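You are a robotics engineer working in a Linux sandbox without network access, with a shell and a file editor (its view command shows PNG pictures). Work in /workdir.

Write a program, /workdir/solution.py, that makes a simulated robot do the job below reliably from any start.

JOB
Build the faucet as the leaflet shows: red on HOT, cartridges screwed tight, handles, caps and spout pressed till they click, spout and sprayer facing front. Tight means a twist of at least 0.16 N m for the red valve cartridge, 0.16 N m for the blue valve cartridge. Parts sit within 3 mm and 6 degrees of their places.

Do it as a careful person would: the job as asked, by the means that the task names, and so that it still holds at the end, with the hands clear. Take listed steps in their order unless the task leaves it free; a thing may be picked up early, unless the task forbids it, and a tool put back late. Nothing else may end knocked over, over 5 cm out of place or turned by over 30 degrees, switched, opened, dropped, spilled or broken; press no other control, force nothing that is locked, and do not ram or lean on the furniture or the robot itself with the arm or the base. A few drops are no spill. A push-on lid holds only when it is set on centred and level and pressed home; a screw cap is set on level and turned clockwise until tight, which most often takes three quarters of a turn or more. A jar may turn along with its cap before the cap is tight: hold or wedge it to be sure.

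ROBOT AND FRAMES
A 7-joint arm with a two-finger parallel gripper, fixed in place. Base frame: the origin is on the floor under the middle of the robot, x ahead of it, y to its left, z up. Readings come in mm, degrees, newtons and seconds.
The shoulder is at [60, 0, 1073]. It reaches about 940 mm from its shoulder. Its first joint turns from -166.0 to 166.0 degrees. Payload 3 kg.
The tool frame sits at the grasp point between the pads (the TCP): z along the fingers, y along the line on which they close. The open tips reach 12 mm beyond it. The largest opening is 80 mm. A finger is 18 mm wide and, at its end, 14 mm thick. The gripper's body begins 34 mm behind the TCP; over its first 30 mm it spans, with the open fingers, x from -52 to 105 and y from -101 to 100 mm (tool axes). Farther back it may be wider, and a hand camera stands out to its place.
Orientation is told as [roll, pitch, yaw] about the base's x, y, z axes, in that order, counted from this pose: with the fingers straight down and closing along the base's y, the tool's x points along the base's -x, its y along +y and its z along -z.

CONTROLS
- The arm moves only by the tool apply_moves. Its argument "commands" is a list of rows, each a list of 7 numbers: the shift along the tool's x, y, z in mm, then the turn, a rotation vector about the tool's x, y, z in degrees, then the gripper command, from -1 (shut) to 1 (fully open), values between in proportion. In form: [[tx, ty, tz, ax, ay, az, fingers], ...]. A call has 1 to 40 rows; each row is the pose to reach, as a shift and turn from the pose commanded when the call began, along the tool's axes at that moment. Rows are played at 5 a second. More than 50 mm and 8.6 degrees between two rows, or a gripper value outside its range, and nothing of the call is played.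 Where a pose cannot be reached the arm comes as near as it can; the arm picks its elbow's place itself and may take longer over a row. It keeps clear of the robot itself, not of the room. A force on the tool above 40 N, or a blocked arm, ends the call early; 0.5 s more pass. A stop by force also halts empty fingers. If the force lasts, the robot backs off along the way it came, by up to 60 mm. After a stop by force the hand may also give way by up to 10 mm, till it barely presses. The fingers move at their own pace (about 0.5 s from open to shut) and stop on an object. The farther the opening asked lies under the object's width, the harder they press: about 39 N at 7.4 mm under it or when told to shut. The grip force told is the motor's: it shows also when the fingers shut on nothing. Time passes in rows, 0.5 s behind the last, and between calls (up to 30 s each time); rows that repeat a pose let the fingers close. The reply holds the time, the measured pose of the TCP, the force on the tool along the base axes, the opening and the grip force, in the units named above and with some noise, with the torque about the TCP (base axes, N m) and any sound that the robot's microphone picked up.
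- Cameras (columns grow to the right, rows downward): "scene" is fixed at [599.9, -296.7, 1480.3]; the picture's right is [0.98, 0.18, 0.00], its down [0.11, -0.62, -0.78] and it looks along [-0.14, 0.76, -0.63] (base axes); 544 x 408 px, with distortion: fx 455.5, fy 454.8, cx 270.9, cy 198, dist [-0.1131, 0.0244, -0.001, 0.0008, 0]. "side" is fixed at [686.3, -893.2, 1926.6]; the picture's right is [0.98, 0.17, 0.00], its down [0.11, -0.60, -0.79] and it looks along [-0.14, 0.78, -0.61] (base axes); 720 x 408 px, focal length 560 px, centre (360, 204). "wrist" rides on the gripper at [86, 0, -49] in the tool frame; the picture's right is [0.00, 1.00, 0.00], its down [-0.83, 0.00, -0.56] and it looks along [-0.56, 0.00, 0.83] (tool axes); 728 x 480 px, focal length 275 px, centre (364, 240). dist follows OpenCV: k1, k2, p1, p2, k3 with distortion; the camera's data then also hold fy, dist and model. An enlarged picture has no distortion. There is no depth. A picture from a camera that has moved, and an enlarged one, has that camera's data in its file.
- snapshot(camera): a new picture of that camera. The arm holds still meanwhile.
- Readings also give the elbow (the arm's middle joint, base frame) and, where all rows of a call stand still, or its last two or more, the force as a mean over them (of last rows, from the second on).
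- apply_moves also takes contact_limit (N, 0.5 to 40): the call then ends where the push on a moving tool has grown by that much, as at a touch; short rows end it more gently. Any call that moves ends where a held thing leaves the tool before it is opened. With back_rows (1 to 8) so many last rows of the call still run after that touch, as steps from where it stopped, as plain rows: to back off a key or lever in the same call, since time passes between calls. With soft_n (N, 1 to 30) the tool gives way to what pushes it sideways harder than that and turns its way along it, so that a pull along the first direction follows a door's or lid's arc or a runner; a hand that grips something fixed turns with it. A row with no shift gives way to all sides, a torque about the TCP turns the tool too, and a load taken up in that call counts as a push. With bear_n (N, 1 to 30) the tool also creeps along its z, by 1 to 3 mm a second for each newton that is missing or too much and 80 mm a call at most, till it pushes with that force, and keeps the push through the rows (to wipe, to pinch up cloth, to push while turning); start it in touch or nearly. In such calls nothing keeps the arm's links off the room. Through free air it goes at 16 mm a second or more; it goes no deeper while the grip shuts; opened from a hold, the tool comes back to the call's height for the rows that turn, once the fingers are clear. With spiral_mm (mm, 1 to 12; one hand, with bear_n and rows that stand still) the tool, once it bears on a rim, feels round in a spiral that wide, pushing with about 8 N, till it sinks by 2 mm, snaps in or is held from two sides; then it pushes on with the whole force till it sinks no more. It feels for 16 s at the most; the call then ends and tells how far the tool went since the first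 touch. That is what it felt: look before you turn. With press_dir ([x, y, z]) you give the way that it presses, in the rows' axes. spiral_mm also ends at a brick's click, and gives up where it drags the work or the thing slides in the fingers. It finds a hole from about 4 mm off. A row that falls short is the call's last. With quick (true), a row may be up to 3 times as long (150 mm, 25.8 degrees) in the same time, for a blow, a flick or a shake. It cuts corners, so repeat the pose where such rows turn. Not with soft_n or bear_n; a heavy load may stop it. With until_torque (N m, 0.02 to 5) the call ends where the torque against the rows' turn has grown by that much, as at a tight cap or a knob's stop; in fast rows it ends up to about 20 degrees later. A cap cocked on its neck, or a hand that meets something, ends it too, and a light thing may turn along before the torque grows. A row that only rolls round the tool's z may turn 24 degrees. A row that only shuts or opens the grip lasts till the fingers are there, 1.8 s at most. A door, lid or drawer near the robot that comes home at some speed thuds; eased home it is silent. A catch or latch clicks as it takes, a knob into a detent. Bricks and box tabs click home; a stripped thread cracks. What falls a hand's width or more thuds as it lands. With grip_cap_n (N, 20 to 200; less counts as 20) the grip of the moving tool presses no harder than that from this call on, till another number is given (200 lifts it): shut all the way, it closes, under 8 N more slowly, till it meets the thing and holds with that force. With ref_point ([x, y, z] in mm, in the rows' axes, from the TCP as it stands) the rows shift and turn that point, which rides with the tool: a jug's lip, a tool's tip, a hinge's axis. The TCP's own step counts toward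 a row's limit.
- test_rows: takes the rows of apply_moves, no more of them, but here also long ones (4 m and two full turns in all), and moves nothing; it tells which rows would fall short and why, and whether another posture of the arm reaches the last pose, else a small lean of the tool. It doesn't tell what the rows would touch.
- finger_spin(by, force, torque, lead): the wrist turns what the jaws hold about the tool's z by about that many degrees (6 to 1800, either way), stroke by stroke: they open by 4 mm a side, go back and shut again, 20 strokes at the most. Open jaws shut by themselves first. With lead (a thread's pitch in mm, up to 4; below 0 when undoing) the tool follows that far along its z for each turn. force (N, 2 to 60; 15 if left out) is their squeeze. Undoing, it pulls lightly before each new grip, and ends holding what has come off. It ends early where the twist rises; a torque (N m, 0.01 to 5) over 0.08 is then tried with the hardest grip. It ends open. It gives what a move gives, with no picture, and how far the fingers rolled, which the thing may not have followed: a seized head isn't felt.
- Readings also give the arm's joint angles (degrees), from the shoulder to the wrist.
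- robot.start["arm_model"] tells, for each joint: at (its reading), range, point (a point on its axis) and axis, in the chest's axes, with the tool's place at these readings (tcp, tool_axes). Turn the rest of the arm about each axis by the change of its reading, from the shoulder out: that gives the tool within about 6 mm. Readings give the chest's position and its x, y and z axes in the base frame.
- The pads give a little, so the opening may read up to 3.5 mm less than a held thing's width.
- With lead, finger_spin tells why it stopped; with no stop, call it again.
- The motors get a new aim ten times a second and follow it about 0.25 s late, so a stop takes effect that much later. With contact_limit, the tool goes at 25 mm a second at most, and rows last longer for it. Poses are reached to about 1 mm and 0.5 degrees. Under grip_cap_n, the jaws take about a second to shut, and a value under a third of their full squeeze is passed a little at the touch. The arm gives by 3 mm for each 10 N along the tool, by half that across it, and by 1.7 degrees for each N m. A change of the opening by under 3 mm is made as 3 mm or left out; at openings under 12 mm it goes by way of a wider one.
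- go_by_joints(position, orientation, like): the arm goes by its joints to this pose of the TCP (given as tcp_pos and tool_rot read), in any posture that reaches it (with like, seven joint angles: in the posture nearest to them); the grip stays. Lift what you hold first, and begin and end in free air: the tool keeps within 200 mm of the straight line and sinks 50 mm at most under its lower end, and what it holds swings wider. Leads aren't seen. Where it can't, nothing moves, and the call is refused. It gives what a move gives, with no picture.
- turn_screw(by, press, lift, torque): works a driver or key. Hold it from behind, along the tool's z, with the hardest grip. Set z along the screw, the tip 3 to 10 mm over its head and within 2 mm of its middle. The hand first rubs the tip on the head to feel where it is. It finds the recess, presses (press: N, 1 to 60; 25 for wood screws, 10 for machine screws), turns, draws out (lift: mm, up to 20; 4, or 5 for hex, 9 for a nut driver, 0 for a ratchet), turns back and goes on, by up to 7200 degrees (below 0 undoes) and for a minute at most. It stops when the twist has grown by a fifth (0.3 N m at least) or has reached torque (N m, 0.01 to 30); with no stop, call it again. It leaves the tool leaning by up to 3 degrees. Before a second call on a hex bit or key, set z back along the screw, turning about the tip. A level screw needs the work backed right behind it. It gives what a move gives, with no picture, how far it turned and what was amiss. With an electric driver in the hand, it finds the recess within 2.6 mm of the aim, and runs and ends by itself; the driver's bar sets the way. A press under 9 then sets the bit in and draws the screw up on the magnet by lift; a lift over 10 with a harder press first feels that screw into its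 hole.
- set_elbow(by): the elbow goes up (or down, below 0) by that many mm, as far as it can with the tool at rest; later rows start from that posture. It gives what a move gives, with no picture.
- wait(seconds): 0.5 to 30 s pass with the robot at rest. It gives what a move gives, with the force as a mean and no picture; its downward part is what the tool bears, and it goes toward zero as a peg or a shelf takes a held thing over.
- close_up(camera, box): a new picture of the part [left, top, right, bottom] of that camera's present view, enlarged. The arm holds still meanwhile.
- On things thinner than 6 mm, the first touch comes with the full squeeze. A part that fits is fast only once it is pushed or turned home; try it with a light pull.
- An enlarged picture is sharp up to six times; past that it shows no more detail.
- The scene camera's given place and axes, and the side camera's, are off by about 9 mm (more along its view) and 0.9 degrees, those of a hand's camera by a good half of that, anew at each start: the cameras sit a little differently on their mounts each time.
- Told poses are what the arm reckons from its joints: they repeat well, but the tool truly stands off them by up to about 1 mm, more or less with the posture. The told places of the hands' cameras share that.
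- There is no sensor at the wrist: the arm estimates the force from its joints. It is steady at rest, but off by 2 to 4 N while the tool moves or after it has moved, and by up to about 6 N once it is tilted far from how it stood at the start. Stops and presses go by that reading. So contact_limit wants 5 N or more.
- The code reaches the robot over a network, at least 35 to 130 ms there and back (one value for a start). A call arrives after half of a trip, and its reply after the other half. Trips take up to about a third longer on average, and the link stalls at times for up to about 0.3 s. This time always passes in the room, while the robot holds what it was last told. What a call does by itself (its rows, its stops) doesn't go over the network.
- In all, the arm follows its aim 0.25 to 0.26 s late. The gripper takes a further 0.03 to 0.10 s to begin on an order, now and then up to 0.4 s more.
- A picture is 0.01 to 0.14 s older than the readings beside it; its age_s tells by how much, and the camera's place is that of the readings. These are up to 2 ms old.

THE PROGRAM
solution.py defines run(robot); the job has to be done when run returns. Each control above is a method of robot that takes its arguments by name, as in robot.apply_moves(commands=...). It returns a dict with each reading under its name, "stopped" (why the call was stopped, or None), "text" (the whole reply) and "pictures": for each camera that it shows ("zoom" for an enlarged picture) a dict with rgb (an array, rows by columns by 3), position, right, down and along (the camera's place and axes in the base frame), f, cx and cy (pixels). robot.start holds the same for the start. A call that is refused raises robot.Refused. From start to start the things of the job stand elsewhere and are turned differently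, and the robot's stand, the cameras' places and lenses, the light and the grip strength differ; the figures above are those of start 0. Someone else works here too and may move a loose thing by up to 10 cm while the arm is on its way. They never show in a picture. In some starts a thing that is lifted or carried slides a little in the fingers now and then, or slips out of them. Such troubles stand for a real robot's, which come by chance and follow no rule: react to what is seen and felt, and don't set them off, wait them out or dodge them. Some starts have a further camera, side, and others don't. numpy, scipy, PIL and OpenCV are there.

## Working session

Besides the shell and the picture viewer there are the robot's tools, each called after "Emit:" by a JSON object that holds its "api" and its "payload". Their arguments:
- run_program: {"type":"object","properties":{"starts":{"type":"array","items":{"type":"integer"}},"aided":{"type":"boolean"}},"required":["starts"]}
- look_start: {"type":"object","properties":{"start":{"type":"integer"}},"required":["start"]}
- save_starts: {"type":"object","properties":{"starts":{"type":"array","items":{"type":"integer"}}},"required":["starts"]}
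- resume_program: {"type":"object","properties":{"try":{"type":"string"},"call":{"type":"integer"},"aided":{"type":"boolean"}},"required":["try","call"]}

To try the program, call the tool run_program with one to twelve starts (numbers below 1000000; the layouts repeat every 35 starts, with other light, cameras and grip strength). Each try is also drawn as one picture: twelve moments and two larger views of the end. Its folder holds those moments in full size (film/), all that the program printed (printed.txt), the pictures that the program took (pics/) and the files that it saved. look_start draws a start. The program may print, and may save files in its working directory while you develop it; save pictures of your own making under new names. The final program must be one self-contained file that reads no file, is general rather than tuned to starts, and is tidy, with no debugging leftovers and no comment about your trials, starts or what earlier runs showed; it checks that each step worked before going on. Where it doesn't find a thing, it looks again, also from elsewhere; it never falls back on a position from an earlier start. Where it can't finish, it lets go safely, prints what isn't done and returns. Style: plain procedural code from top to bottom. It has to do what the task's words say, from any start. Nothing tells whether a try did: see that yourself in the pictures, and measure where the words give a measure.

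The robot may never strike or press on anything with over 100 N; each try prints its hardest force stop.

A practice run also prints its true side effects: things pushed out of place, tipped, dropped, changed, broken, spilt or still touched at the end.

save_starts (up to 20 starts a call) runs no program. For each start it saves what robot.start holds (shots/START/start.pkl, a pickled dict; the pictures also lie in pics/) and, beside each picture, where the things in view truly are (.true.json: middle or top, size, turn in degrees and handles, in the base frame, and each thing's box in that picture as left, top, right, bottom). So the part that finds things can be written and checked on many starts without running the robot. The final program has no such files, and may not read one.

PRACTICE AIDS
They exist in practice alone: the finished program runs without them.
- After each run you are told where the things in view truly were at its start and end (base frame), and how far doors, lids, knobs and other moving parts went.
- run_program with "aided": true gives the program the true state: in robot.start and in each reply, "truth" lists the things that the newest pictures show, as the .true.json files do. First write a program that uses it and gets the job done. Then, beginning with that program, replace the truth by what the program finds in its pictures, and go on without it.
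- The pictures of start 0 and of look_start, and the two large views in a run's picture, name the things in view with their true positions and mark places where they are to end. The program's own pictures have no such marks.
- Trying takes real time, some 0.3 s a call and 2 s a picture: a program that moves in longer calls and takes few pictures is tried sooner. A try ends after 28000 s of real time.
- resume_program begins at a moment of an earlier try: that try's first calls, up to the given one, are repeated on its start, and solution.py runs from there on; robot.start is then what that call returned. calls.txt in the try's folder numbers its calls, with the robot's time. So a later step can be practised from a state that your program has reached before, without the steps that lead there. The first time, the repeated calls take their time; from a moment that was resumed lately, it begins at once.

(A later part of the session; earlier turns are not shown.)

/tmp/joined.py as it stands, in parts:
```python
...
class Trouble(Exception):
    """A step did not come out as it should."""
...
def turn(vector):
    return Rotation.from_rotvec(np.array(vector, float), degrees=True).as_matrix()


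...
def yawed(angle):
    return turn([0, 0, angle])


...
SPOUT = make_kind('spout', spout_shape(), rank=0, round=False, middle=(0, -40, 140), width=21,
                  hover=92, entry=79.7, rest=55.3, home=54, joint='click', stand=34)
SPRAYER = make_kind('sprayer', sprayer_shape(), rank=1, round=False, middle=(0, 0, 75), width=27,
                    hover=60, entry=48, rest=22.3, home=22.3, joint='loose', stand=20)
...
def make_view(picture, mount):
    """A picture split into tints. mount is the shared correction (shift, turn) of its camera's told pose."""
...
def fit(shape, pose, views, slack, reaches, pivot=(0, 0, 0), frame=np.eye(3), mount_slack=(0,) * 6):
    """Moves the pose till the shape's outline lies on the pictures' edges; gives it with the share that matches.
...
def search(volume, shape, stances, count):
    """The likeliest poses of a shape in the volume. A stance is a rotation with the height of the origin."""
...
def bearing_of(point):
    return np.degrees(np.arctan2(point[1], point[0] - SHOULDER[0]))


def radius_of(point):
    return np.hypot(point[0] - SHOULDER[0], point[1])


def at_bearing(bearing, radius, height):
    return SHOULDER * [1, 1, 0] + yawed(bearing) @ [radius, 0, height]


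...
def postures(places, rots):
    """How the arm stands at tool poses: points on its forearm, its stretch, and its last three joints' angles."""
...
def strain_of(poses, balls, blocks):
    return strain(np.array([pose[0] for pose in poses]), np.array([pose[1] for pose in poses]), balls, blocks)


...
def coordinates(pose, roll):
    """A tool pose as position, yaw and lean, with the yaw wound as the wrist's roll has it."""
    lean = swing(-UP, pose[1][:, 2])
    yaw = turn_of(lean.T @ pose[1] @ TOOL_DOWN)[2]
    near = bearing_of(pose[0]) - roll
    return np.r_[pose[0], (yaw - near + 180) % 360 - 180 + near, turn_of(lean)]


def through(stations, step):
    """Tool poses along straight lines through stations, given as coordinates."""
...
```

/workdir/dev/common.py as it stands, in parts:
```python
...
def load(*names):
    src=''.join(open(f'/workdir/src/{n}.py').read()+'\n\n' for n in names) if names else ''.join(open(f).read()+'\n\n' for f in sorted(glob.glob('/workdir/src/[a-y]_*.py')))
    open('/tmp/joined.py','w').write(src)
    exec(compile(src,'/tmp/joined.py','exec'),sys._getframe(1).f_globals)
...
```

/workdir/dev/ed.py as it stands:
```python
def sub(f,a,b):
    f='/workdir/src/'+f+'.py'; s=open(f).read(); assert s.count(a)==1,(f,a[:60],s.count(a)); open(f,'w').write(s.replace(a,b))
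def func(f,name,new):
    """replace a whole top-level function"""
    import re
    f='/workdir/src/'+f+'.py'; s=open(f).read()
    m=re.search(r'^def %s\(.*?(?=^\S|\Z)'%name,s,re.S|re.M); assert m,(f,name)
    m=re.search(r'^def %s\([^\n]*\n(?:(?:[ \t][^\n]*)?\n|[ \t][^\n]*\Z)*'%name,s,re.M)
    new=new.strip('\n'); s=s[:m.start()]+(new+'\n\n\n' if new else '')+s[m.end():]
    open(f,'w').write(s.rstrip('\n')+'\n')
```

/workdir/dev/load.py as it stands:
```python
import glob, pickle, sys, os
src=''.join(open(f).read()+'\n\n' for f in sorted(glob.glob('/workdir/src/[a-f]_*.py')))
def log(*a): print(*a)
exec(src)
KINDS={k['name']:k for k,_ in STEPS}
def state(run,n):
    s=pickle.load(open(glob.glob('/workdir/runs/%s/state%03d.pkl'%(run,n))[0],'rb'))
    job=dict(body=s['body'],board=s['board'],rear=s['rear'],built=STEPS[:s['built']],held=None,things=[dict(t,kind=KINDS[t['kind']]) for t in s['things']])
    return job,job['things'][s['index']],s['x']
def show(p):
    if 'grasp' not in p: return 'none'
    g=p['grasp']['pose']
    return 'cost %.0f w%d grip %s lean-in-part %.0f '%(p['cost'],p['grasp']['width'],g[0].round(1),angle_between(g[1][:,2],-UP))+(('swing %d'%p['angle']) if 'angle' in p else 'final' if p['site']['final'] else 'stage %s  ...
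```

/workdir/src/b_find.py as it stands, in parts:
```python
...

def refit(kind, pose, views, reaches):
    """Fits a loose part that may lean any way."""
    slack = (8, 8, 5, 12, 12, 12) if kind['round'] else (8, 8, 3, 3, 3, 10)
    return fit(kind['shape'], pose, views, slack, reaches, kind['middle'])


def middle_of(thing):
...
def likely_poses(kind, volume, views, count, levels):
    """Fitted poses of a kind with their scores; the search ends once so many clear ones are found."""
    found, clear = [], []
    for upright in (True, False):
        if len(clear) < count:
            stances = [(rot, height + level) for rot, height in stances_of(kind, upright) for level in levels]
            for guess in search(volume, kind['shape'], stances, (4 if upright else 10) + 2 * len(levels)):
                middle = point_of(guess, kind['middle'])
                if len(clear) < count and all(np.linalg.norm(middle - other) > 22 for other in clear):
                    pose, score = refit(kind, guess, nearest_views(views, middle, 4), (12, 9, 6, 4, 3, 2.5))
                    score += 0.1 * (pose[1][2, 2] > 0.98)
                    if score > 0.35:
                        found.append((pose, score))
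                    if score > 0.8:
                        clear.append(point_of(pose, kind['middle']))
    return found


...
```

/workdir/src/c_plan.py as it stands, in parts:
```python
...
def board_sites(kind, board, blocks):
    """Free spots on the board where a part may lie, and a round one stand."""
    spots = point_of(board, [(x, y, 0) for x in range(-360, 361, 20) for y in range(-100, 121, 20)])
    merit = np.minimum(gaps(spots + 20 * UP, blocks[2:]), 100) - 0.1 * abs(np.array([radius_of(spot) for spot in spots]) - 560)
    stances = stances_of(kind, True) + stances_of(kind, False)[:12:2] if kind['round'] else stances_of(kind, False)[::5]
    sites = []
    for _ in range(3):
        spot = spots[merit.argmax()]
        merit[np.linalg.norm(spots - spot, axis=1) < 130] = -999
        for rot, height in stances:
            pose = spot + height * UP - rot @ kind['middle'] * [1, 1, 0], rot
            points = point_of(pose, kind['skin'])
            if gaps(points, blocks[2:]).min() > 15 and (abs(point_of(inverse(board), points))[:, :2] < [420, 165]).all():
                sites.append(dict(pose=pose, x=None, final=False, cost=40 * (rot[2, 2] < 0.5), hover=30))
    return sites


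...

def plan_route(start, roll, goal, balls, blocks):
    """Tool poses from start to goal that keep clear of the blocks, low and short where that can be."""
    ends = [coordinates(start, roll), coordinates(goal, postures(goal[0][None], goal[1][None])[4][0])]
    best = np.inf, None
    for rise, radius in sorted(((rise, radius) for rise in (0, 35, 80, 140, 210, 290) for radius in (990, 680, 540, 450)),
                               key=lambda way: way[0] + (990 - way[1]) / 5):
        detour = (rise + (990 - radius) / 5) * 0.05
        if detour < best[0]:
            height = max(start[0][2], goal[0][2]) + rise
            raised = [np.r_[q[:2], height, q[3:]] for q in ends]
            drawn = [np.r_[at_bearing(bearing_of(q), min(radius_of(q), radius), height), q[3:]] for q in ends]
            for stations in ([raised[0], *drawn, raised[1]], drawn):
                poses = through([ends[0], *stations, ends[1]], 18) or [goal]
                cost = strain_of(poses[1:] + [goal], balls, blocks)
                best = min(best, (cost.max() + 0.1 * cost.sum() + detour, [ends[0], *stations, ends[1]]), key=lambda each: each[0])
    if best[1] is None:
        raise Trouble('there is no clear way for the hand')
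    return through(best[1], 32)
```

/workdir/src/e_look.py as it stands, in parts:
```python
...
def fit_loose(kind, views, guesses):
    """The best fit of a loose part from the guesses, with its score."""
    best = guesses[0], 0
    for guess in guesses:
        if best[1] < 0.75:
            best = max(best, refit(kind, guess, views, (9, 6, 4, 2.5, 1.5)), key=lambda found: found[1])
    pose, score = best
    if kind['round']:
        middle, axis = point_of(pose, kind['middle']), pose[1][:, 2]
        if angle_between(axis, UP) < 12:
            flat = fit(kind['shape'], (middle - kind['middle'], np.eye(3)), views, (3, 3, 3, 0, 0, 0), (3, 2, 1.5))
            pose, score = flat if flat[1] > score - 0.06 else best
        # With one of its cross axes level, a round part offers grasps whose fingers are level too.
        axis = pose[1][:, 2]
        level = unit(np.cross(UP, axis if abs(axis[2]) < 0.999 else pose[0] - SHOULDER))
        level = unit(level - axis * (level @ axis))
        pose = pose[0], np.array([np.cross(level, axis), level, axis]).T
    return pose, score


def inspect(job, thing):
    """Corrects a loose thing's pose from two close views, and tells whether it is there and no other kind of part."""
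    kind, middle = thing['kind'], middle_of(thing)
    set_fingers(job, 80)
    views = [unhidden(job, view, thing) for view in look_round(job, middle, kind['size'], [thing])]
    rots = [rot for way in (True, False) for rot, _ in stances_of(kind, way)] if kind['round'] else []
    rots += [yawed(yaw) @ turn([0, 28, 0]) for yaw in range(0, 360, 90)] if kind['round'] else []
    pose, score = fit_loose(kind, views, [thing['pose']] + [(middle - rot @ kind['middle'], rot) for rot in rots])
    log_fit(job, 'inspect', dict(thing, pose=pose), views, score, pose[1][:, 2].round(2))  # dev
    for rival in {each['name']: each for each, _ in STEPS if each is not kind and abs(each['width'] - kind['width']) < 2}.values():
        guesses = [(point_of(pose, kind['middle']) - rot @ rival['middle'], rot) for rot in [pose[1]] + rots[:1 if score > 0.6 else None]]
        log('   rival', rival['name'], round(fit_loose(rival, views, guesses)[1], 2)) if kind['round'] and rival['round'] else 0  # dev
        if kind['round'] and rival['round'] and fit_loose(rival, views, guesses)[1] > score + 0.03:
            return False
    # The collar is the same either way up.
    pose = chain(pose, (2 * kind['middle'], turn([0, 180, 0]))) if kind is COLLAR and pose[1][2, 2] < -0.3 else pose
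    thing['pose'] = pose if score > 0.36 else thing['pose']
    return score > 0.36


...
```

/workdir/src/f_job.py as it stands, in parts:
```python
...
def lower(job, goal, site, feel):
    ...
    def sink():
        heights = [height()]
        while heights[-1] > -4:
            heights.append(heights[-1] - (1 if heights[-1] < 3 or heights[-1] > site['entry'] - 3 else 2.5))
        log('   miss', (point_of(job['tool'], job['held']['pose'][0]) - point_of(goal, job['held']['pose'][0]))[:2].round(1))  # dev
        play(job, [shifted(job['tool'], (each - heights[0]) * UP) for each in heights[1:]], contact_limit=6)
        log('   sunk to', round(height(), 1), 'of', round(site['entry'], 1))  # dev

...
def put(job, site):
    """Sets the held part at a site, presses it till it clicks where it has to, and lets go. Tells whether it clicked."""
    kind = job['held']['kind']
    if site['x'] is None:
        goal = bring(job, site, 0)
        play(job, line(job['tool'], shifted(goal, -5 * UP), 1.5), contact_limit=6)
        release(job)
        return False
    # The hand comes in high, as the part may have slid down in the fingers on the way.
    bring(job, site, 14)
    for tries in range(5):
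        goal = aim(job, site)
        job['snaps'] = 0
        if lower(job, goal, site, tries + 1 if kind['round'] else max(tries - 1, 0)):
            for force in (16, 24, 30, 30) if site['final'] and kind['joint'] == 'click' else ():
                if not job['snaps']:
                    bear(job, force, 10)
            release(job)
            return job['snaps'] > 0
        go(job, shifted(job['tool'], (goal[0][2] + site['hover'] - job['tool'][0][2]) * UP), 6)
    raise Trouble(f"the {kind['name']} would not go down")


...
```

View /tmp/m.png

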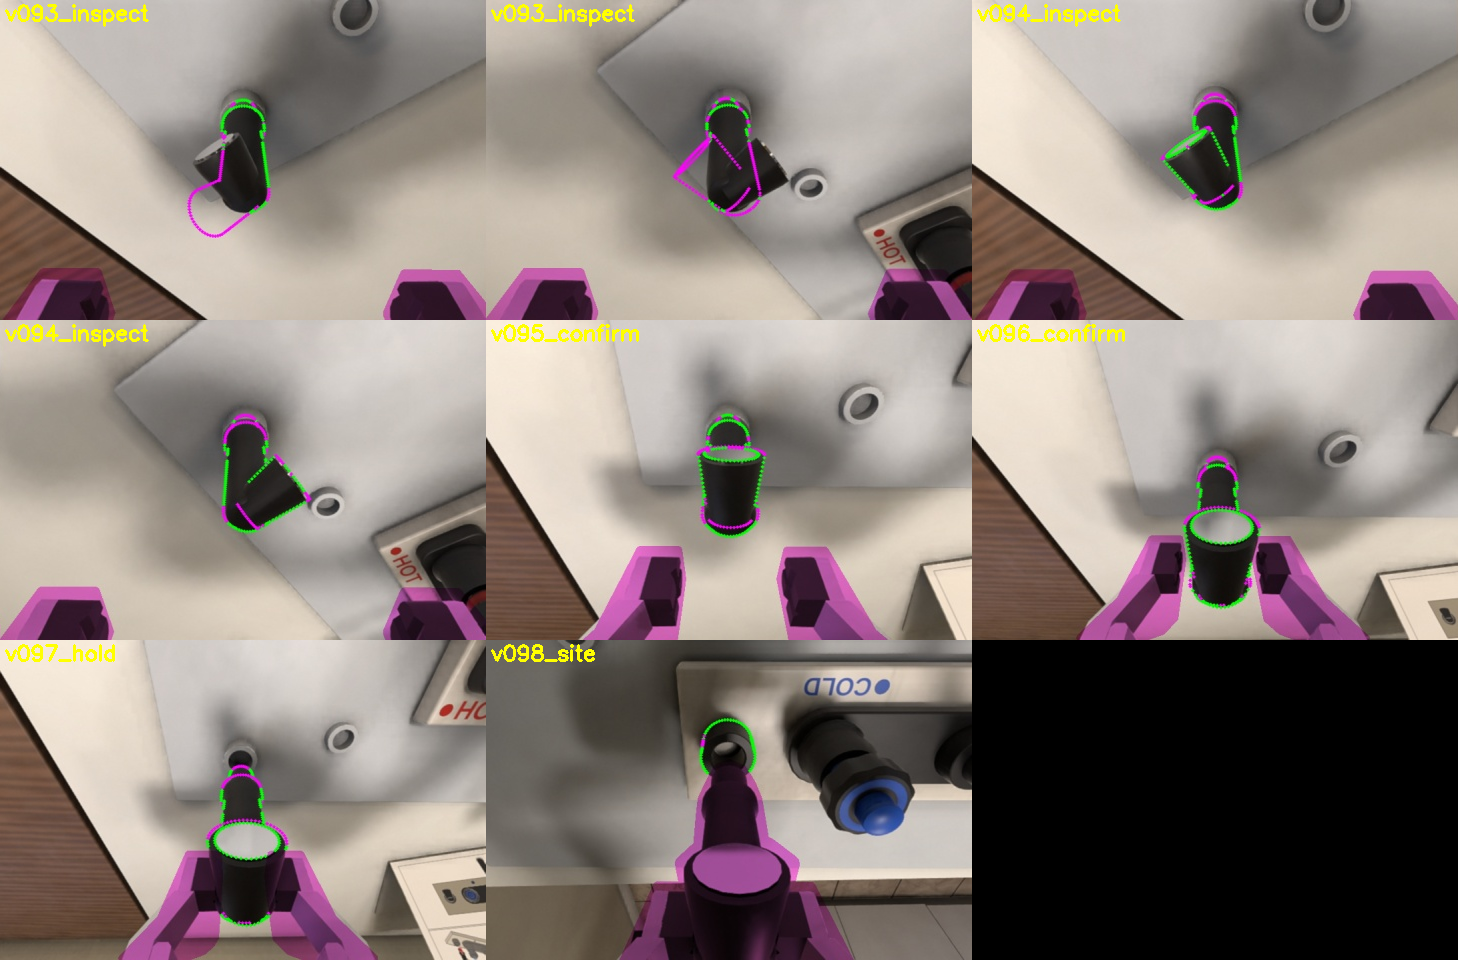

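```bash
cd /workdir && python3 - <<'E'
import sys; sys.path.insert(0,'dev')
from ed import *
func('b_find','stances_of','''
def stances_of(kind, way):
    """The ways in which a kind of part may stand upright, lie, or rest askew against something."""
    if way == 'upright':
        step, tilts, rolls = (360 if kind['round'] else 6), [0], [0]
    elif kind['round']:
        step, tilts, rolls = 30, ([90] if way == 'lying' else [45, 135]), [0]
    elif way == 'lying':
        step, tilts, rolls = 6, [90], [0, 180]
    elif kind is SPOUT:
        step, tilts, rolls = 12, [65, 78, 90, 105], [-20, 0, 20, 160, 180, 200]
    else:
        step, tilts, rolls = 15, [55, 73, 90, 107, 125], range(0, 360, 60)
    rots = [yawed(yaw) @ turn([0, tilt, 0]) @ yawed(roll) for yaw, tilt, roll in product(range(0, 360, step), tilts, rolls)]
    rots += [turn([180, 0, 0])] if kind['round'] and way == 'lying' else []
    return [(rot, -(kind['skin'] @ rot[2]).min()) for rot in rots]
''')
func('b_find','refit','''
def refit(kind, pose, views, reaches):
    """Fits a loose part that may lean any way."""
    slack = (8, 8, 3, 3, 3, 10) if not kind['round'] and pose[1][2, 2] > 0.98 else (8, 8, 5, 12, 12, 12)
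    return fit(kind['shape'], pose, views, slack, reaches, kind['middle'])
''')
sub('b_find',"""    for upright in (True, False):
        if len(clear) < count:
            stances = [(rot, height + level) for rot, height in stances_of(kind, upright) for level in levels]
            for guess in search(volume, kind['shape'], stances, (4 if upright else 10) + 2 * len(levels)):""",
"""    for way in ('upright', 'lying', 'askew') if len(levels) > 1 else ('upright', 'lying'):
        if len(clear) < count:
            stances = [(rot, height + level) for rot, height in stances_of(kind, way) for level in levels]
            for guess in search(volume, kind['shape'], stances, (4 if way == 'upright' else 10) + 2 * len(levels)):""")
sub('c_plan',"""    stances = stances_of(kind, True) + stances_of(kind, False)[:12:2] if kind['round'] else stances_of(kind, False)[::5]
""","""    lying = stances_of(kind, 'lying')
    stances = stances_of(kind, 'upright') + lying[:12:2] if kind['round'] else lying[::5]
""")
sub('e_look',"""    rots = [rot for way in (True, False) for rot, _ in stances_of(kind, way)] if kind['round'] else []
    rots += [yawed(yaw) @ turn([0, 28, 0]) for yaw in range(0, 360, 90)] if kind['round'] else []
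""","""    if kind['round']:
        rots = [rot for way in ('upright', 'lying') for rot, _ in stances_of(kind, way)]
        rots += [yawed(yaw) @ turn([0, 28, 0]) for yaw in range(0, 360, 90)]
    else:
        rots = [thing['pose'][1] @ yawed(roll) for roll in (range(30, 360, 30) if kind is SPRAYER else (-12, 12))]
""")
func('c_plan','plan_route','''
def way_out(station, balls, blocks):
    """A station beside the given one, or that itself, from which the hand can rise freely."""
    def hardship(side):
        top = np.r_[at_bearing(bearing_of(side), min(radius_of(side), 680), side[2] + 210), side[3:]]
        return strain_of(through([station, side, np.r_[side[:2], side[2] + 60, side[3:]], top], 12), balls, blocks).max()

    steps = [np.r_[yawed(angle) @ [length, 0, 15], 0, 0, 0, 0] for length in (35, 70, 110) for angle in range(0, 360, 45)]
    return min([station] + [station + step for step in steps], key=hardship)


def best_way(ends, inner, balls, blocks):
    """The stations of a clear way between the ends that rises from the inner stations, low and short where that can be."""
    best = np.inf, None
    for rise, radius in sorted(product((0, 35, 80, 140, 210, 290), (990, 680, 540, 450)), key=lambda way: way[0] - way[1] / 5):
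        detour = (rise + (990 - radius) / 5) * 0.05
        if detour < best[0]:
            height = max(inner[0][2], inner[1][2]) + rise
            raised = [np.r_[q[:2], height, q[3:]] for q in inner]
            drawn = [np.r_[at_bearing(bearing_of(q), min(radius_of(q), radius), height), q[3:]] for q in inner]
            for middle in ([raised[0], *drawn, raised[1]], drawn):
                stations = [ends[0], inner[0], *middle, inner[1], ends[1]]
                poses = through(stations, 18)
                cost = strain_of(poses[1:] + poses[-1:], balls, blocks) if poses else np.zeros(1)
                best = min(best, (cost.max() + 0.1 * cost.sum() + detour, stations), key=lambda each: each[0])
    return best[1]


def plan_route(start, roll, goal, balls, blocks):
    """Tool poses from start to goal that keep clear of the blocks."""
    ends = [coordinates(start, roll), coordinates(goal, postures(goal[0][None], goal[1][None])[4][0])]
    stations = best_way(ends, ends, balls, blocks) or best_way(ends, [way_out(end, balls, blocks) for end in ends], balls, blocks)
    if not stations:
        raise Trouble('there is no clear way for the hand')
    return through(stations, 32)
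''')
sub('f_job',"while heights[-1] > -4:","while heights[-1] > -20:")
sub('f_job',"tries + 1 if kind['round'] else max(tries - 1, 0)","tries + kind['round']")
E
cat >> dev/load.py <<'E'
import json,re
from PIL import Image
def mount_of(run):
    l=[l for l in open(glob.glob('/workdir/runs/%s/log.txt'%run)[0]) if l.startswith('calibrate')][-1]
    return np.array([float(x) for x in l.split('[')[-1].split(']')[0].split()])
def saved_pic(run,n):
    f=glob.glob('/workdir/runs/%s/pics/%03d_*.json'%(run,n)); f=[x for x in f if 'true' not in x][0]; j=json.load(open(f)); j['rgb']=np.array(Image.open(f[:-5]+'.png').convert('RGB')); return j
def saved_view(run,n,width=80):
    v=make_view(saved_pic(run,n),mount_of(run)); w=saved_pic(run,n)
    eye=(np.array([86.,0,-49]),np.array([[0,1,0],[-.83,0,-.56],[-.56,0,.83]]).T)
    return v
E
ls runs/023_start29/pics | grep wrist.json | tr '\n' ' ' | cut -c1-1500; cat runs/023_start29/pics/$(ls runs/023_start29/pics | grep wrist.json | tail -1); grep -n 't 10[1-5]' runs/023_start29/calls.txt | head -3; sed -n 500,520p runs/023_start29/calls.txt
```

```text
000_wrist.json 003_wrist.json 006_wrist.json 008_wrist.json 038_wrist.json 040_wrist.json 043_wrist.json 1000_wrist.json 1002_wrist.json 1005_wrist.json 1007_wrist.json 1009_wrist.json 1011_wrist.json 1013_wrist.json 1015_wrist.json 1017_wrist.json 1019_wrist.json 1021_wrist.json 1023_wrist.json 1025_wrist.json 1027_wrist.json 1029_wrist.json 1031_wrist.json 1033_wrist.json 1035_wrist.json 1037_wrist.json 1039_wrist.json 1041_wrist.json 1043_wrist.json 1045_wrist.json 1047_wrist.json 1049_wrist.json 1051_wrist.json 1053_wrist.json 1055_wrist.json 1057_wrist.json 1060_wrist.json 1062_wrist.json 1064_wrist.json 1066_wrist.json 1068_wrist.json 1070_wrist.json 1072_wrist.json 1074_wrist.json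 1076_wrist.json 1078_wrist.json 1080_wrist.json 1082_wrist.json 1084_wrist.json 1086_wrist.json 1088_wrist.json 1090_wrist.json 1092_wrist.json 1094_wrist.json 1096_wrist.json 1098_wrist.json 1100_wrist.json 1102_wrist.json 1104_wrist.json 1106_wrist.json 1108_wrist.json 1110_wrist.json 1112_wrist.json 1114_wrist.json 1116_wrist.json 1119_wrist.json 1121_wrist.json 1123_wrist.json 1125_wrist.json 1127_wrist.json 1129_wrist.json 1131_wrist.json 1133_wrist.json 1135_wrist.json 1137_wrist.json 1139_wrist.json 1141_wrist.json 1143_wrist.json 1145_wrist.json 1147_wrist.json 1149_wrist.json 1151_wrist.json 1153_wrist.json 1155_wrist.json 1157_wrist.json 1159_wrist.json 1161_wrist.json 1163_wrist.json 1165_wrist.json 1167_wrist.json 1169_wrist.json 1171_wrist.json 1173_wrist.json 1175_wrist.json 117
{"position": [284.1, 247.1, 1138.7], "right": [-0.7387, 0.674, -0.0043], "down": [0.5556, 0.6124, 0.5625], "along": [0.3817, 0.4131, -0.8268], "f": 274.6, "cx": 364.0, "cy": 240.0, "age_s": 0.017}500 999.2 s close_up
501 999.3 s snapshot
502 1000.6 s apply_moves
503 1001.6 s apply_moves
504 1003.3 s apply_moves
505 1008.1 s apply_moves
506 1009.3 s apply_moves
507 1010.9 s apply_moves
508 1012.3 s apply_moves
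509 1018.7 s apply_moves
510 1018.8 s close_up
511 1023.2 s apply_moves
512 1024.3 s set_elbow
513 1024.4 s close_up
514 1030.1 s apply_moves
515 1031.5 s apply_moves
516 1032.7 s set_elbow
517 1032.8 s snapshot
518 1035.3 s apply_moves
519 1036.5 s set_elbow
520 1036.6 s snapshot
```

```bash
cd /workdir && wc -l src/*.py && cat src/a_vision.py
```

```text
  382 src/a_vision.py
  192 src/b_find.py
  336 src/c_plan.py
  121 src/d_move.py
  275 src/e_look.py
  361 src/f_job.py
   42 src/z_dev.py
 1709 total
"""Builds the faucet kit: finds the parts with the hand camera, then fits them in the leaflet's order.

Lengths are in mm and angles in degrees. A pose is a pair (position, rotation matrix).
"""
from itertools import product

import cv2
import numpy as np
from scipy.spatial.transform import Rotation


UP = np.array([0., 0., 1.])
DARK, RED, BLUE, BRASS, PLAIN, SEAM = range(6)


class Trouble(Exception):
    """A step did not come out as it should."""


# ---------------------------------------------------------------- poses

def unit(v):
    return v / (np.linalg.norm(v, axis=-1, keepdims=True) + 1e-12)


def turn(vector):
    return Rotation.from_rotvec(np.array(vector, float), degrees=True).as_matrix()


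def turn_of(rot):
    return Rotation.from_matrix(rot).as_rotvec(degrees=True)


def yawed(angle):
    return turn([0, 0, angle])


def angle_between(a, b):
    return np.degrees(np.arccos(np.clip(unit(a) @ unit(b), -1, 1)))


def swing(a, b):
    """The shortest turn that takes direction a to direction b."""
    axis = np.cross(a, b)
    return turn(angle_between(a, b) * unit(axis if axis.any() else np.cross(a, [1, 2, 3])))


def chain(a, b):
    return a[0] + a[1] @ b[0], a[1] @ b[1]


def inverse(a):
    return -a[1].T @ a[0], a[1].T


def point_of(pose, point):
    return pose[0] + np.array(point, float) @ pose[1].T


def shifted(pose, by):
    return pose[0] + by, pose[1]


# ---------------------------------------------------------------- shapes of the kit

def solid(profile, at=(0, 0, 0), axis=(0, 0, 1)):
    """A solid of revolution from rows (radius, height, tint of the stretch that follows)."""
    profile = np.array(profile, float)
    low = profile[:, 1].min() - 1
    fill = np.zeros((int((profile[:, 1].max() - low + 2) * 4), int((profile[:, 0].max() + 2) * 4)), np.uint8)
    cv2.fillPoly(fill, [np.round((profile[:, :2] - [0, low]) * 4).astype(np.int32)], 1)
    drums = [(z0, z1, max(r0, r1)) for (r0, z0, _), (r1, z1, _) in zip(profile, profile[1:]) if z1 > z0 + 0.5]
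    return dict(profile=profile, at=np.array(at, float), axes=swing(UP, np.array(axis, float)).T, low=low, drums=drums,
                fill=cv2.erode(fill, np.ones((3, 3), np.uint8)))


def cartridge_shape(tint):
    return [solid([(0, 0, BRASS), (8, 0, BRASS), (8.75, 1, BRASS), (8.75, 14.1, BRASS), (13.45, 14.1, BRASS),
                   (13.45, 25.9, tint), (13.3, 30.6, tint), (4.9, 30.8, BRASS), (4.9, 52.1, BRASS),
                   (3.9, 53.1, BRASS), (0, 53.1, BRASS)])]


def handle_shape(tint):
    return [solid([(0, 0, DARK), (13.6, 0, DARK), (13.6, 0.7, tint), (13.6, 7.3, DARK), (22.1, 14.4, DARK),
                   (22.1, 26.8, DARK), (18.5, 31.4, DARK), (16.5, 31.4, tint), (12.4, 31.4, DARK),
                   (4.1, 31.4, BRASS), (4.1, 38, BRASS), (3.1, 39, BRASS), (0, 39, BRASS)])]


def cap_shape(tint):
    return [solid([(0, 0, tint), (9.5, 0, tint), (9.5, 11.1, tint), (8.8, 12.1, tint), (7.2, 12.9, tint),
                   (4.2, 13.7, tint), (0, 14, tint)])]


def cover_shape():
    return [solid([(0, 0, DARK), (23.9, 0, DARK), (23.9, 2.5, DARK), (21.45, 6.6, DARK), (21.45, 28.2, DARK),
                   (17.8, 36.3, DARK), (0, 36.3, DARK)])]


def collar_shape():
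    return [solid([(0, 0, DARK), (21.9, 0, DARK), (21.9, 17.8, DARK), (0, 17.8, DARK)])]


def arc_point(angle):
    """A point on the middle line of the spout's bend, 0 at the stem and 180 at the nozzle."""
    return np.array([0, 58 * np.cos(np.radians(angle)) - 58, 151 + 58 * np.sin(np.radians(angle))])


def spout_shape():
    shape = [solid([(0, 0, DARK), (14.8, 0, DARK), (14.8, 50.7, DARK), (10.1, 54.7, DARK), (10.1, 151, SEAM), (0, 151, SEAM)]),
             solid([(0, 113, DARK), (12.2, 113, DARK), (12.2, 137, DARK), (10.1, 137, DARK), (10.1, 151, SEAM),
                    (0, 151, SEAM)], (0, -116, 0))]
    for angle in range(0, 180, 15):
        run = arc_point(angle + 15) - arc_point(angle)
        length = np.linalg.norm(run)
        shape.append(solid([(0, 0, SEAM), (10.1, 0, DARK), (10.1, length, SEAM), (0, length, SEAM)], arc_point(angle), run))
    return shape


def sprayer_shape():
    return [solid([(0, 0, DARK), (9.8, 0, DARK), (9.8, 23, DARK), (14.8, 23, DARK), (14.8, 32.4, DARK),
                   (12.4, 35.6, DARK), (13.3, 103.5, DARK), (10.3, 107.5, DARK), (0, 107.5, DARK)]),
            solid([(0, 0, DARK), (10.7, 0, DARK), (14.6, 30.9, DARK), (12, 30.9, PLAIN), (0, 30.9, PLAIN)],
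                  (0, 1.5, 102.6), (0, -0.962, -0.272))]


def seat_solid(x):
    return solid([(0, 36.3, PLAIN), (13.7, 36.3, BRASS), (13.7, 49.8, BRASS), (13, 50.5, BRASS), (10.4, 50.5, BRASS),
                  (9.7, 49.8, PLAIN), (9.7, 37.3, PLAIN), (0, 37.3, PLAIN)], (x, 0, 0))


def dot_solid(x, tint):
    return solid([(0, 21.3, PLAIN), (6, 21.3, PLAIN), (6, 22.3, PLAIN), (4.9, 22.3, tint), (0, 22.3, tint)], (x, -41.8, 0))


# The body's frame: origin under the middle of its slab, x from HOT to the sprayer's holder, y to its back.
HOT, POST, COLD, HOLDER = -135, -35, 65, 140
BODY = [seat_solid(HOT), seat_solid(COLD),
        solid([(0, 36.3, PLAIN), (7.7, 36.3, BRASS), (7.7, 78.7, BRASS), (6.7, 79.7, BRASS), (0, 79.7, BRASS)], (POST, 0, 0)),
        solid([(0, 22.3, DARK), (18.8, 22.3, DARK), (18.8, 47.3, DARK), (18.1, 48, DARK), (0, 48, DARK)], (HOLDER, 0, 0)),
        dot_solid(-166, RED), dot_solid(34, BLUE)]


def inside(piece, points):
    q = (points - piece['at']) @ piece['axes'].T
    row = np.clip((q[..., 2] - piece['low']) * 4 + 0.5, 0, piece['fill'].shape[0] - 1).astype(int)
    column = np.minimum(np.hypot(q[..., 0], q[..., 1]) * 4 + 0.5, piece['fill'].shape[1] - 1).astype(int)
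    return piece['fill'][row, column] > 0


def skin(shape, inset=0.0, around=8, spacing=12):
    """Points just under a shape's surface, with their tints, but for those that a later solid encloses."""
    rows = np.zeros((0, 4))
    for piece in shape:
        rows = rows[~inside(piece, rows[:, :3])]
        for (r0, z0, tint), (r1, z1, _) in zip(piece['profile'], piece['profile'][1:]):
            length = np.hypot(r1 - r0, z1 - z0)
            for share in np.linspace(0, 1, 2 + int(length / spacing)) if length > 1.5 else []:
                r = max(0, r0 + share * (r1 - r0) - inset * (z1 - z0) / length)
                z = z0 + share * (z1 - z0) + inset * (r1 - r0) / length
                a = np.arange(around) * 2 * np.pi / around
                ring = np.c_[r * np.cos(a), r * np.sin(a), z + 0 * a] @ piece['axes'] + piece['at']
                rows = np.vstack([rows, np.c_[ring, tint + 0 * a]])
    return np.unique(rows.round(1), axis=0)


def moved(shape, by):
    return [dict(piece, at=piece['at'] + by) for piece in shape]


def plain(shape):
    """The shape as something that hides edges and shows none."""
    return [dict(piece, profile=piece['profile'] * [1, 1, 0] + [0, 0, PLAIN]) for piece in shape]


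def make_kind(name, shape, middle, **facts):
    points = np.unique(skin(shape)[:, :3], axis=0)
    return dict(name=name, shape=shape, skin=points, middle=np.array(middle, float),
                size=np.linalg.norm(points - middle, axis=1).max(), **facts)


# middle: the point to grip; width: across it. The heights are those of the part's foot over the kit board:
# hover to aim from, entry where it first meets its mate, rest where it slides to, home where it ends.
def cartridge(name, tint):
    return make_kind(name, cartridge_shape(tint), rank=2, round=True, middle=(0, 0, 24.5), width=27, stem=(43, 10),
                     hover=63, entry=50.5, rest=41, home=36.5, joint='thread')


def handle(name, tint):
    return make_kind(name, handle_shape(tint), rank=2, round=True, middle=(0, 0, 21), width=44,
                     hover=105, entry=89.6, rest=74, home=72.5, joint='click')


def cap(name, tint):
    return make_kind(name, cap_shape(tint), rank=3, round=True, middle=(0, 0, 6), width=19,
                     hover=123, entry=111.5, rest=106, home=104, joint='click')


COVER = make_kind('valve cover', cover_shape(), rank=4, round=True, middle=(0, 0, 19), width=43,
                  hover=98, entry=67.5, rest=36.2, home=36.2, joint='loose')
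COLLAR = make_kind('spout collar', collar_shape(), rank=4, round=True, middle=(0, 0, 9), width=44,
                   hover=94, entry=79.7, rest=36.2, home=36.2, joint='loose')
SPOUT = make_kind('spout', spout_shape(), rank=0, round=False, middle=(0, -40, 140), width=21,
                  hover=92, entry=79.7, rest=55.3, home=54, joint='click', stand=34)
SPRAYER = make_kind('sprayer', sprayer_shape(), rank=1, round=False, middle=(0, 0, 75), width=27,
                    hover=60, entry=48, rest=22.3, home=22.3, joint='loose', stand=20)

STEPS = [(cartridge('red cartridge', RED), HOT), (cartridge('blue cartridge', BLUE), COLD),
         (COVER, HOT), (COVER, COLD),
         (handle('red handle', RED), HOT), (handle('blue handle', BLUE), COLD),
         (cap('red cap', RED), HOT), (cap('blue cap', BLUE), COLD),
         (COLLAR, POST), (SPOUT, POST), (SPRAYER, HOLDER)]


# ---------------------------------------------------------------- fitting outlines to pictures

def make_view(picture, mount):
    """A picture split into tints. mount is the shared correction (shift, turn) of its camera's told pose."""
    rgb = picture['rgb'].astype(np.float32)
    red, green, blue = np.log(rgb + 16).transpose(2, 0, 1)
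    tints = np.dstack([-(red + green + blue) / 3, red - green, blue - red, green - blue])
    return dict(rgb=cv2.GaussianBlur(rgb, (0, 0), 0.6), tints=tints, blurred={}, clear=np.ones(red.shape, np.uint8),
                mount=mount, place=np.array(picture['position'], float), f=picture['f'],
                axes=np.array([picture['right'], picture['down'], picture['along']], float),
                middle=np.array([picture['cx'], picture['cy']]))


def camera(view):
    return view['place'] + view['mount'][:3] @ view['axes'], turn(view['mount'][3:]) @ view['axes']


def project(view, points):
    eye, axes = camera(view)
    q = (points - eye) @ axes.T
    depth = np.maximum(q[..., 2], 1.0)
    return q[..., :2] / depth[..., None] * view['f'] + view['middle'], depth


def in_sight(view, pixels):
    height, width = view['clear'].shape
    shown = (pixels > 3).all(-1) & (pixels < [width - 4, height - 4]).all(-1)
    shown[shown] = view['clear'][pixels[shown][:, 1].astype(int), pixels[shown][:, 0].astype(int)] > 0
    return shown


def screened(view, groups):
    """The view without what lies behind groups of balls (x, y, z, radius)."""
    clear = view['clear'].copy()
    ring = np.array([yawed(angle)[:2, 0] for angle in range(0, 360, 30)])
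    for balls in groups:
        pixels, depth = project(view, balls[:, :3])
        if depth.min() > 20:
            corners = pixels[:, None] + ring * (balls[:, 3] * view['f'] / depth + 2)[:, None, None]
            cv2.fillConvexPoly(clear, cv2.convexHull(corners.reshape(-1, 2).astype(np.int32)), 0)
    return dict(view, clear=clear)


def behind(view, things):
    """The view without what the things hide."""
    groups = [point_of(thing['pose'], skin([piece], spacing=99)[:, :3]) for thing in things for piece in thing['kind']['shape']]
    return screened(view, [np.c_[points, np.full(len(points), 2)] for points in groups])


def solid_edges(piece, eye):
    """Rows (point, direction along the edge, direction off the surface, tint) of a solid's rims and silhouettes."""
    eye = piece['axes'] @ (eye - piece['at'])
    corners, tint = piece['profile'][:, :2], piece['profile'][:-1, 2]
    runs = np.diff(corners, axis=0)
    lengths = np.linalg.norm(runs, axis=1)
    runs = runs / lengths[:, None]
    normals = runs[:, ::-1] * [1, -1]
    distance, bearing = np.hypot(eye[0], eye[1]), np.arctan2(eye[1], eye[0])
    rows = []
    for i, (r, z) in enumerate(corners[:-1]):
        if i and r > 0 and SEAM not in tint[i - 1:i + 1]:
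            a = np.linspace(0, 2 * np.pi, int(28 + 1.5 * round(r)), endpoint=False)
            c, s, o = np.cos(a), np.sin(a), np.zeros_like(a)
            facing = [normals[k, 0] * (distance * np.cos(a - bearing) - r) + normals[k, 1] * (eye[2] - z) > 0
                      for k in (i - 1, i)]
            convex = runs[i - 1] @ normals[i] > 0
            for k, sign in ((0, 1), (1, -1)):
                out, up = sign * runs[i - 1 + k]
                own, other = tint[i - 1 + k], tint[i - k]
                shows = facing[k] & np.where(facing[1 - k], own != other and (own != DARK or other == PLAIN), convex)
                rows.append(np.array([r * c, r * s, z + o, -s, c, o, out * c, out * s, up + o, own + o]).T[shows])
        if normals[i, 0] > 0.3 and lengths[i] > 1.9:
            count = max(1, int(lengths[i] / 2 + 0.3))
            rs, zs = (corners[i] + np.outer((np.arange(count) + 0.5) / count * lengths[i], runs[i])).T
            cosine = (rs - normals[i, 1] * (eye[2] - zs) / normals[i, 0]) / distance
            for sign in (1, -1):
                a = bearing + sign * np.arccos(np.clip(cosine, -1, 1))
                c, s, o = np.cos(a), np.sin(a), np.zeros_like(a)
                rows.append(np.array([rs * c, rs * s, zs, runs[i, 0] * c, runs[i, 0] * s, runs[i, 1] + o, normals[i, 0] * c,
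                                      normals[i, 0] * s, normals[i, 1] + o, tint[i] + o]).T[abs(cosine) < 1])
    rows = np.vstack(rows)
    rows[:, :9] = (rows[:, :9].reshape(-1, 3, 3) @ piece['axes']).reshape(-1, 9)
    rows[:, :3] += piece['at']
    return rows[rows[:, 9] < PLAIN]


def hidden(shape, points, eye):
    """Which points the shape hides from the eye."""
    steps = np.r_[np.arange(1, 12, 0.75), np.arange(12, 70, 2.5), np.arange(70, 240 if len(shape) > 12 else 0, 6)]
    rays = points[:, None] + unit(eye - points)[:, None] * steps[:, None]
    return np.any([inside(piece, rays).any(1) for piece in shape], 0)


def outline(shape, pose, view):
    """The shape's visible edge points with their pixels, outward directions, mm per pixel and tints."""
    eye = point_of(inverse(pose), camera(view)[0])
    rows = np.vstack([solid_edges(piece, eye) for piece in shape])
    rows = rows[in_sight(view, project(view, point_of(pose, rows[:, :3]))[0])]
    rows = rows[~hidden(shape, rows[:, :3], eye)]
    points = point_of(pose, rows[:, :3] + 0.05 * np.array([0 * rows[:, :3], rows[:, 3:6], rows[:, 6:9]]))
    (pixels, along, off), depth = project(view, points)
    normals = unit(along - pixels)[:, ::-1] * [1, -1]
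    normals *= np.sign((normals * (off - pixels)).sum(1))[:, None]
    return points[0], pixels, normals, depth[0] / view['f'], rows[:, 9].astype(int)


def sample(image, pixels, normals, offsets):
    at = (pixels[:, None] - 0.5 + normals[:, None] * offsets[..., None]).astype(np.float32)
    return cv2.remap(image, at[..., 0], at[..., 1], cv2.INTER_LINEAR, borderMode=cv2.BORDER_REPLICATE)


def find_edges(view, pixels, normals, tint, reach):
    """How many pixels along each normal the tint falls off, and how clearly."""
    step = max(0.7, reach / 10)
    level = int(round(np.log2(max(step, 1.0))))
    if level not in view['blurred']:
        view['blurred'][level] = cv2.GaussianBlur(view['tints'], (0, 0), 0.7 * 2 ** level)
    count = max(3, int(reach / step))
    offsets = np.arange(-count - 1, count + 2) * step
    each = np.arange(len(pixels))
    values = sample(view['blurred'][level], pixels, normals, np.r_[offsets[0] - step, offsets, offsets[-1] + step])
    drop = values[each, :-2, tint] - values[each, 2:, tint]
    peak = (drop[:, 1:-1] >= drop[:, :-2]) & (drop[:, 1:-1] >= drop[:, 2:])
    merit = np.minimum(drop, 0.25 + 0.2 * drop)[:, 1:-1] * peak * np.exp(-0.7 * (offsets[1:-1] / offsets[-2]) ** 2)
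    best = merit.argmax(1) + 1
    shift = offsets[best]
    # Blur shifts an edge in the logarithmic tints, so its exact place is taken from the plain colours.
    for _ in range(2):
        colours = sample(view['rgb'], pixels, normals, shift[:, None] + np.linspace(-2, 2, 9))
        contrast = colours[:, 0] - colours[:, -1]
        share = ((colours - colours[:, -1:]) * contrast[:, None]).sum(2) / ((contrast ** 2).sum(1)[:, None] + 1)
        shift = shift + 0.5 * (np.clip(share, 0, 1).sum(1) - 4.5)
    return shift, np.clip((drop[each, best] - 0.03) / 0.12, 0, 1) * (merit.max(1) > 0)


def fit(shape, pose, views, slack, reaches, pivot=(0, 0, 0), frame=np.eye(3), mount_slack=(0,) * 6):
    """Moves the pose till the shape's outline lies on the pictures' edges; gives it with the share that matches.

    slack is how unsure the pose is: three shifts and three turns about the pivot, along the frame's axes.
    With mount_slack the mount of the views' camera is fitted too.
    """
    slack = np.r_[slack, mount_slack] + 1e-9
    pivot = np.array(pivot, float)
    centre, rot, gone, score = point_of(pose, pivot), pose[1], np.zeros(12), 0
    for reach in reaches:
        rows = []
        for view in views:
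            points, pixels, normals, scale, tint = outline(shape, (centre - rot @ pivot, rot), view)
            if len(points) < 8:
                continue
            shift, trust = find_edges(view, pixels, normals, tint, reach / np.median(scale))
            eye, axes = camera(view)
            seen = np.c_[normals, -(normals * (pixels - view['middle'])).sum(1) / view['f']]
            push = seen @ axes
            rows.append(np.c_[push @ frame, np.radians(np.cross(points - centre, push) @ frame), -seen,
                              np.radians(np.cross((points - eye) @ axes.T, seen)), shift * scale, trust, scale])
        if not rows:
            return pose, 0
        rows = np.vstack(rows)
        slope, (miss, trust, scale) = rows[:, :12] * slack, rows[:, 12:].T
        step = np.zeros(12)
        for spread in (0.6, 0.6, 0.6, 0.3, 0.3, 0.3, 0.3):
            weight = 4 * trust / (1 + scale ** 2) / (1 + ((miss - slope @ step) / (reach * spread)) ** 2) ** 2
            step = np.linalg.solve((slope.T * weight) @ slope + np.eye(12), (slope.T * weight) @ miss - gone)
        score = np.mean(trust * (abs(miss - slope @ step) < np.hypot(0.5, 0.6 * scale)))
        gone, step = gone + step, step * slack
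        centre, rot = centre + frame @ step[:3], turn(frame @ step[3:6]) @ rot
        views[0]['mount'] += step[6:]
    return (centre - rot @ pivot, rot), score
```

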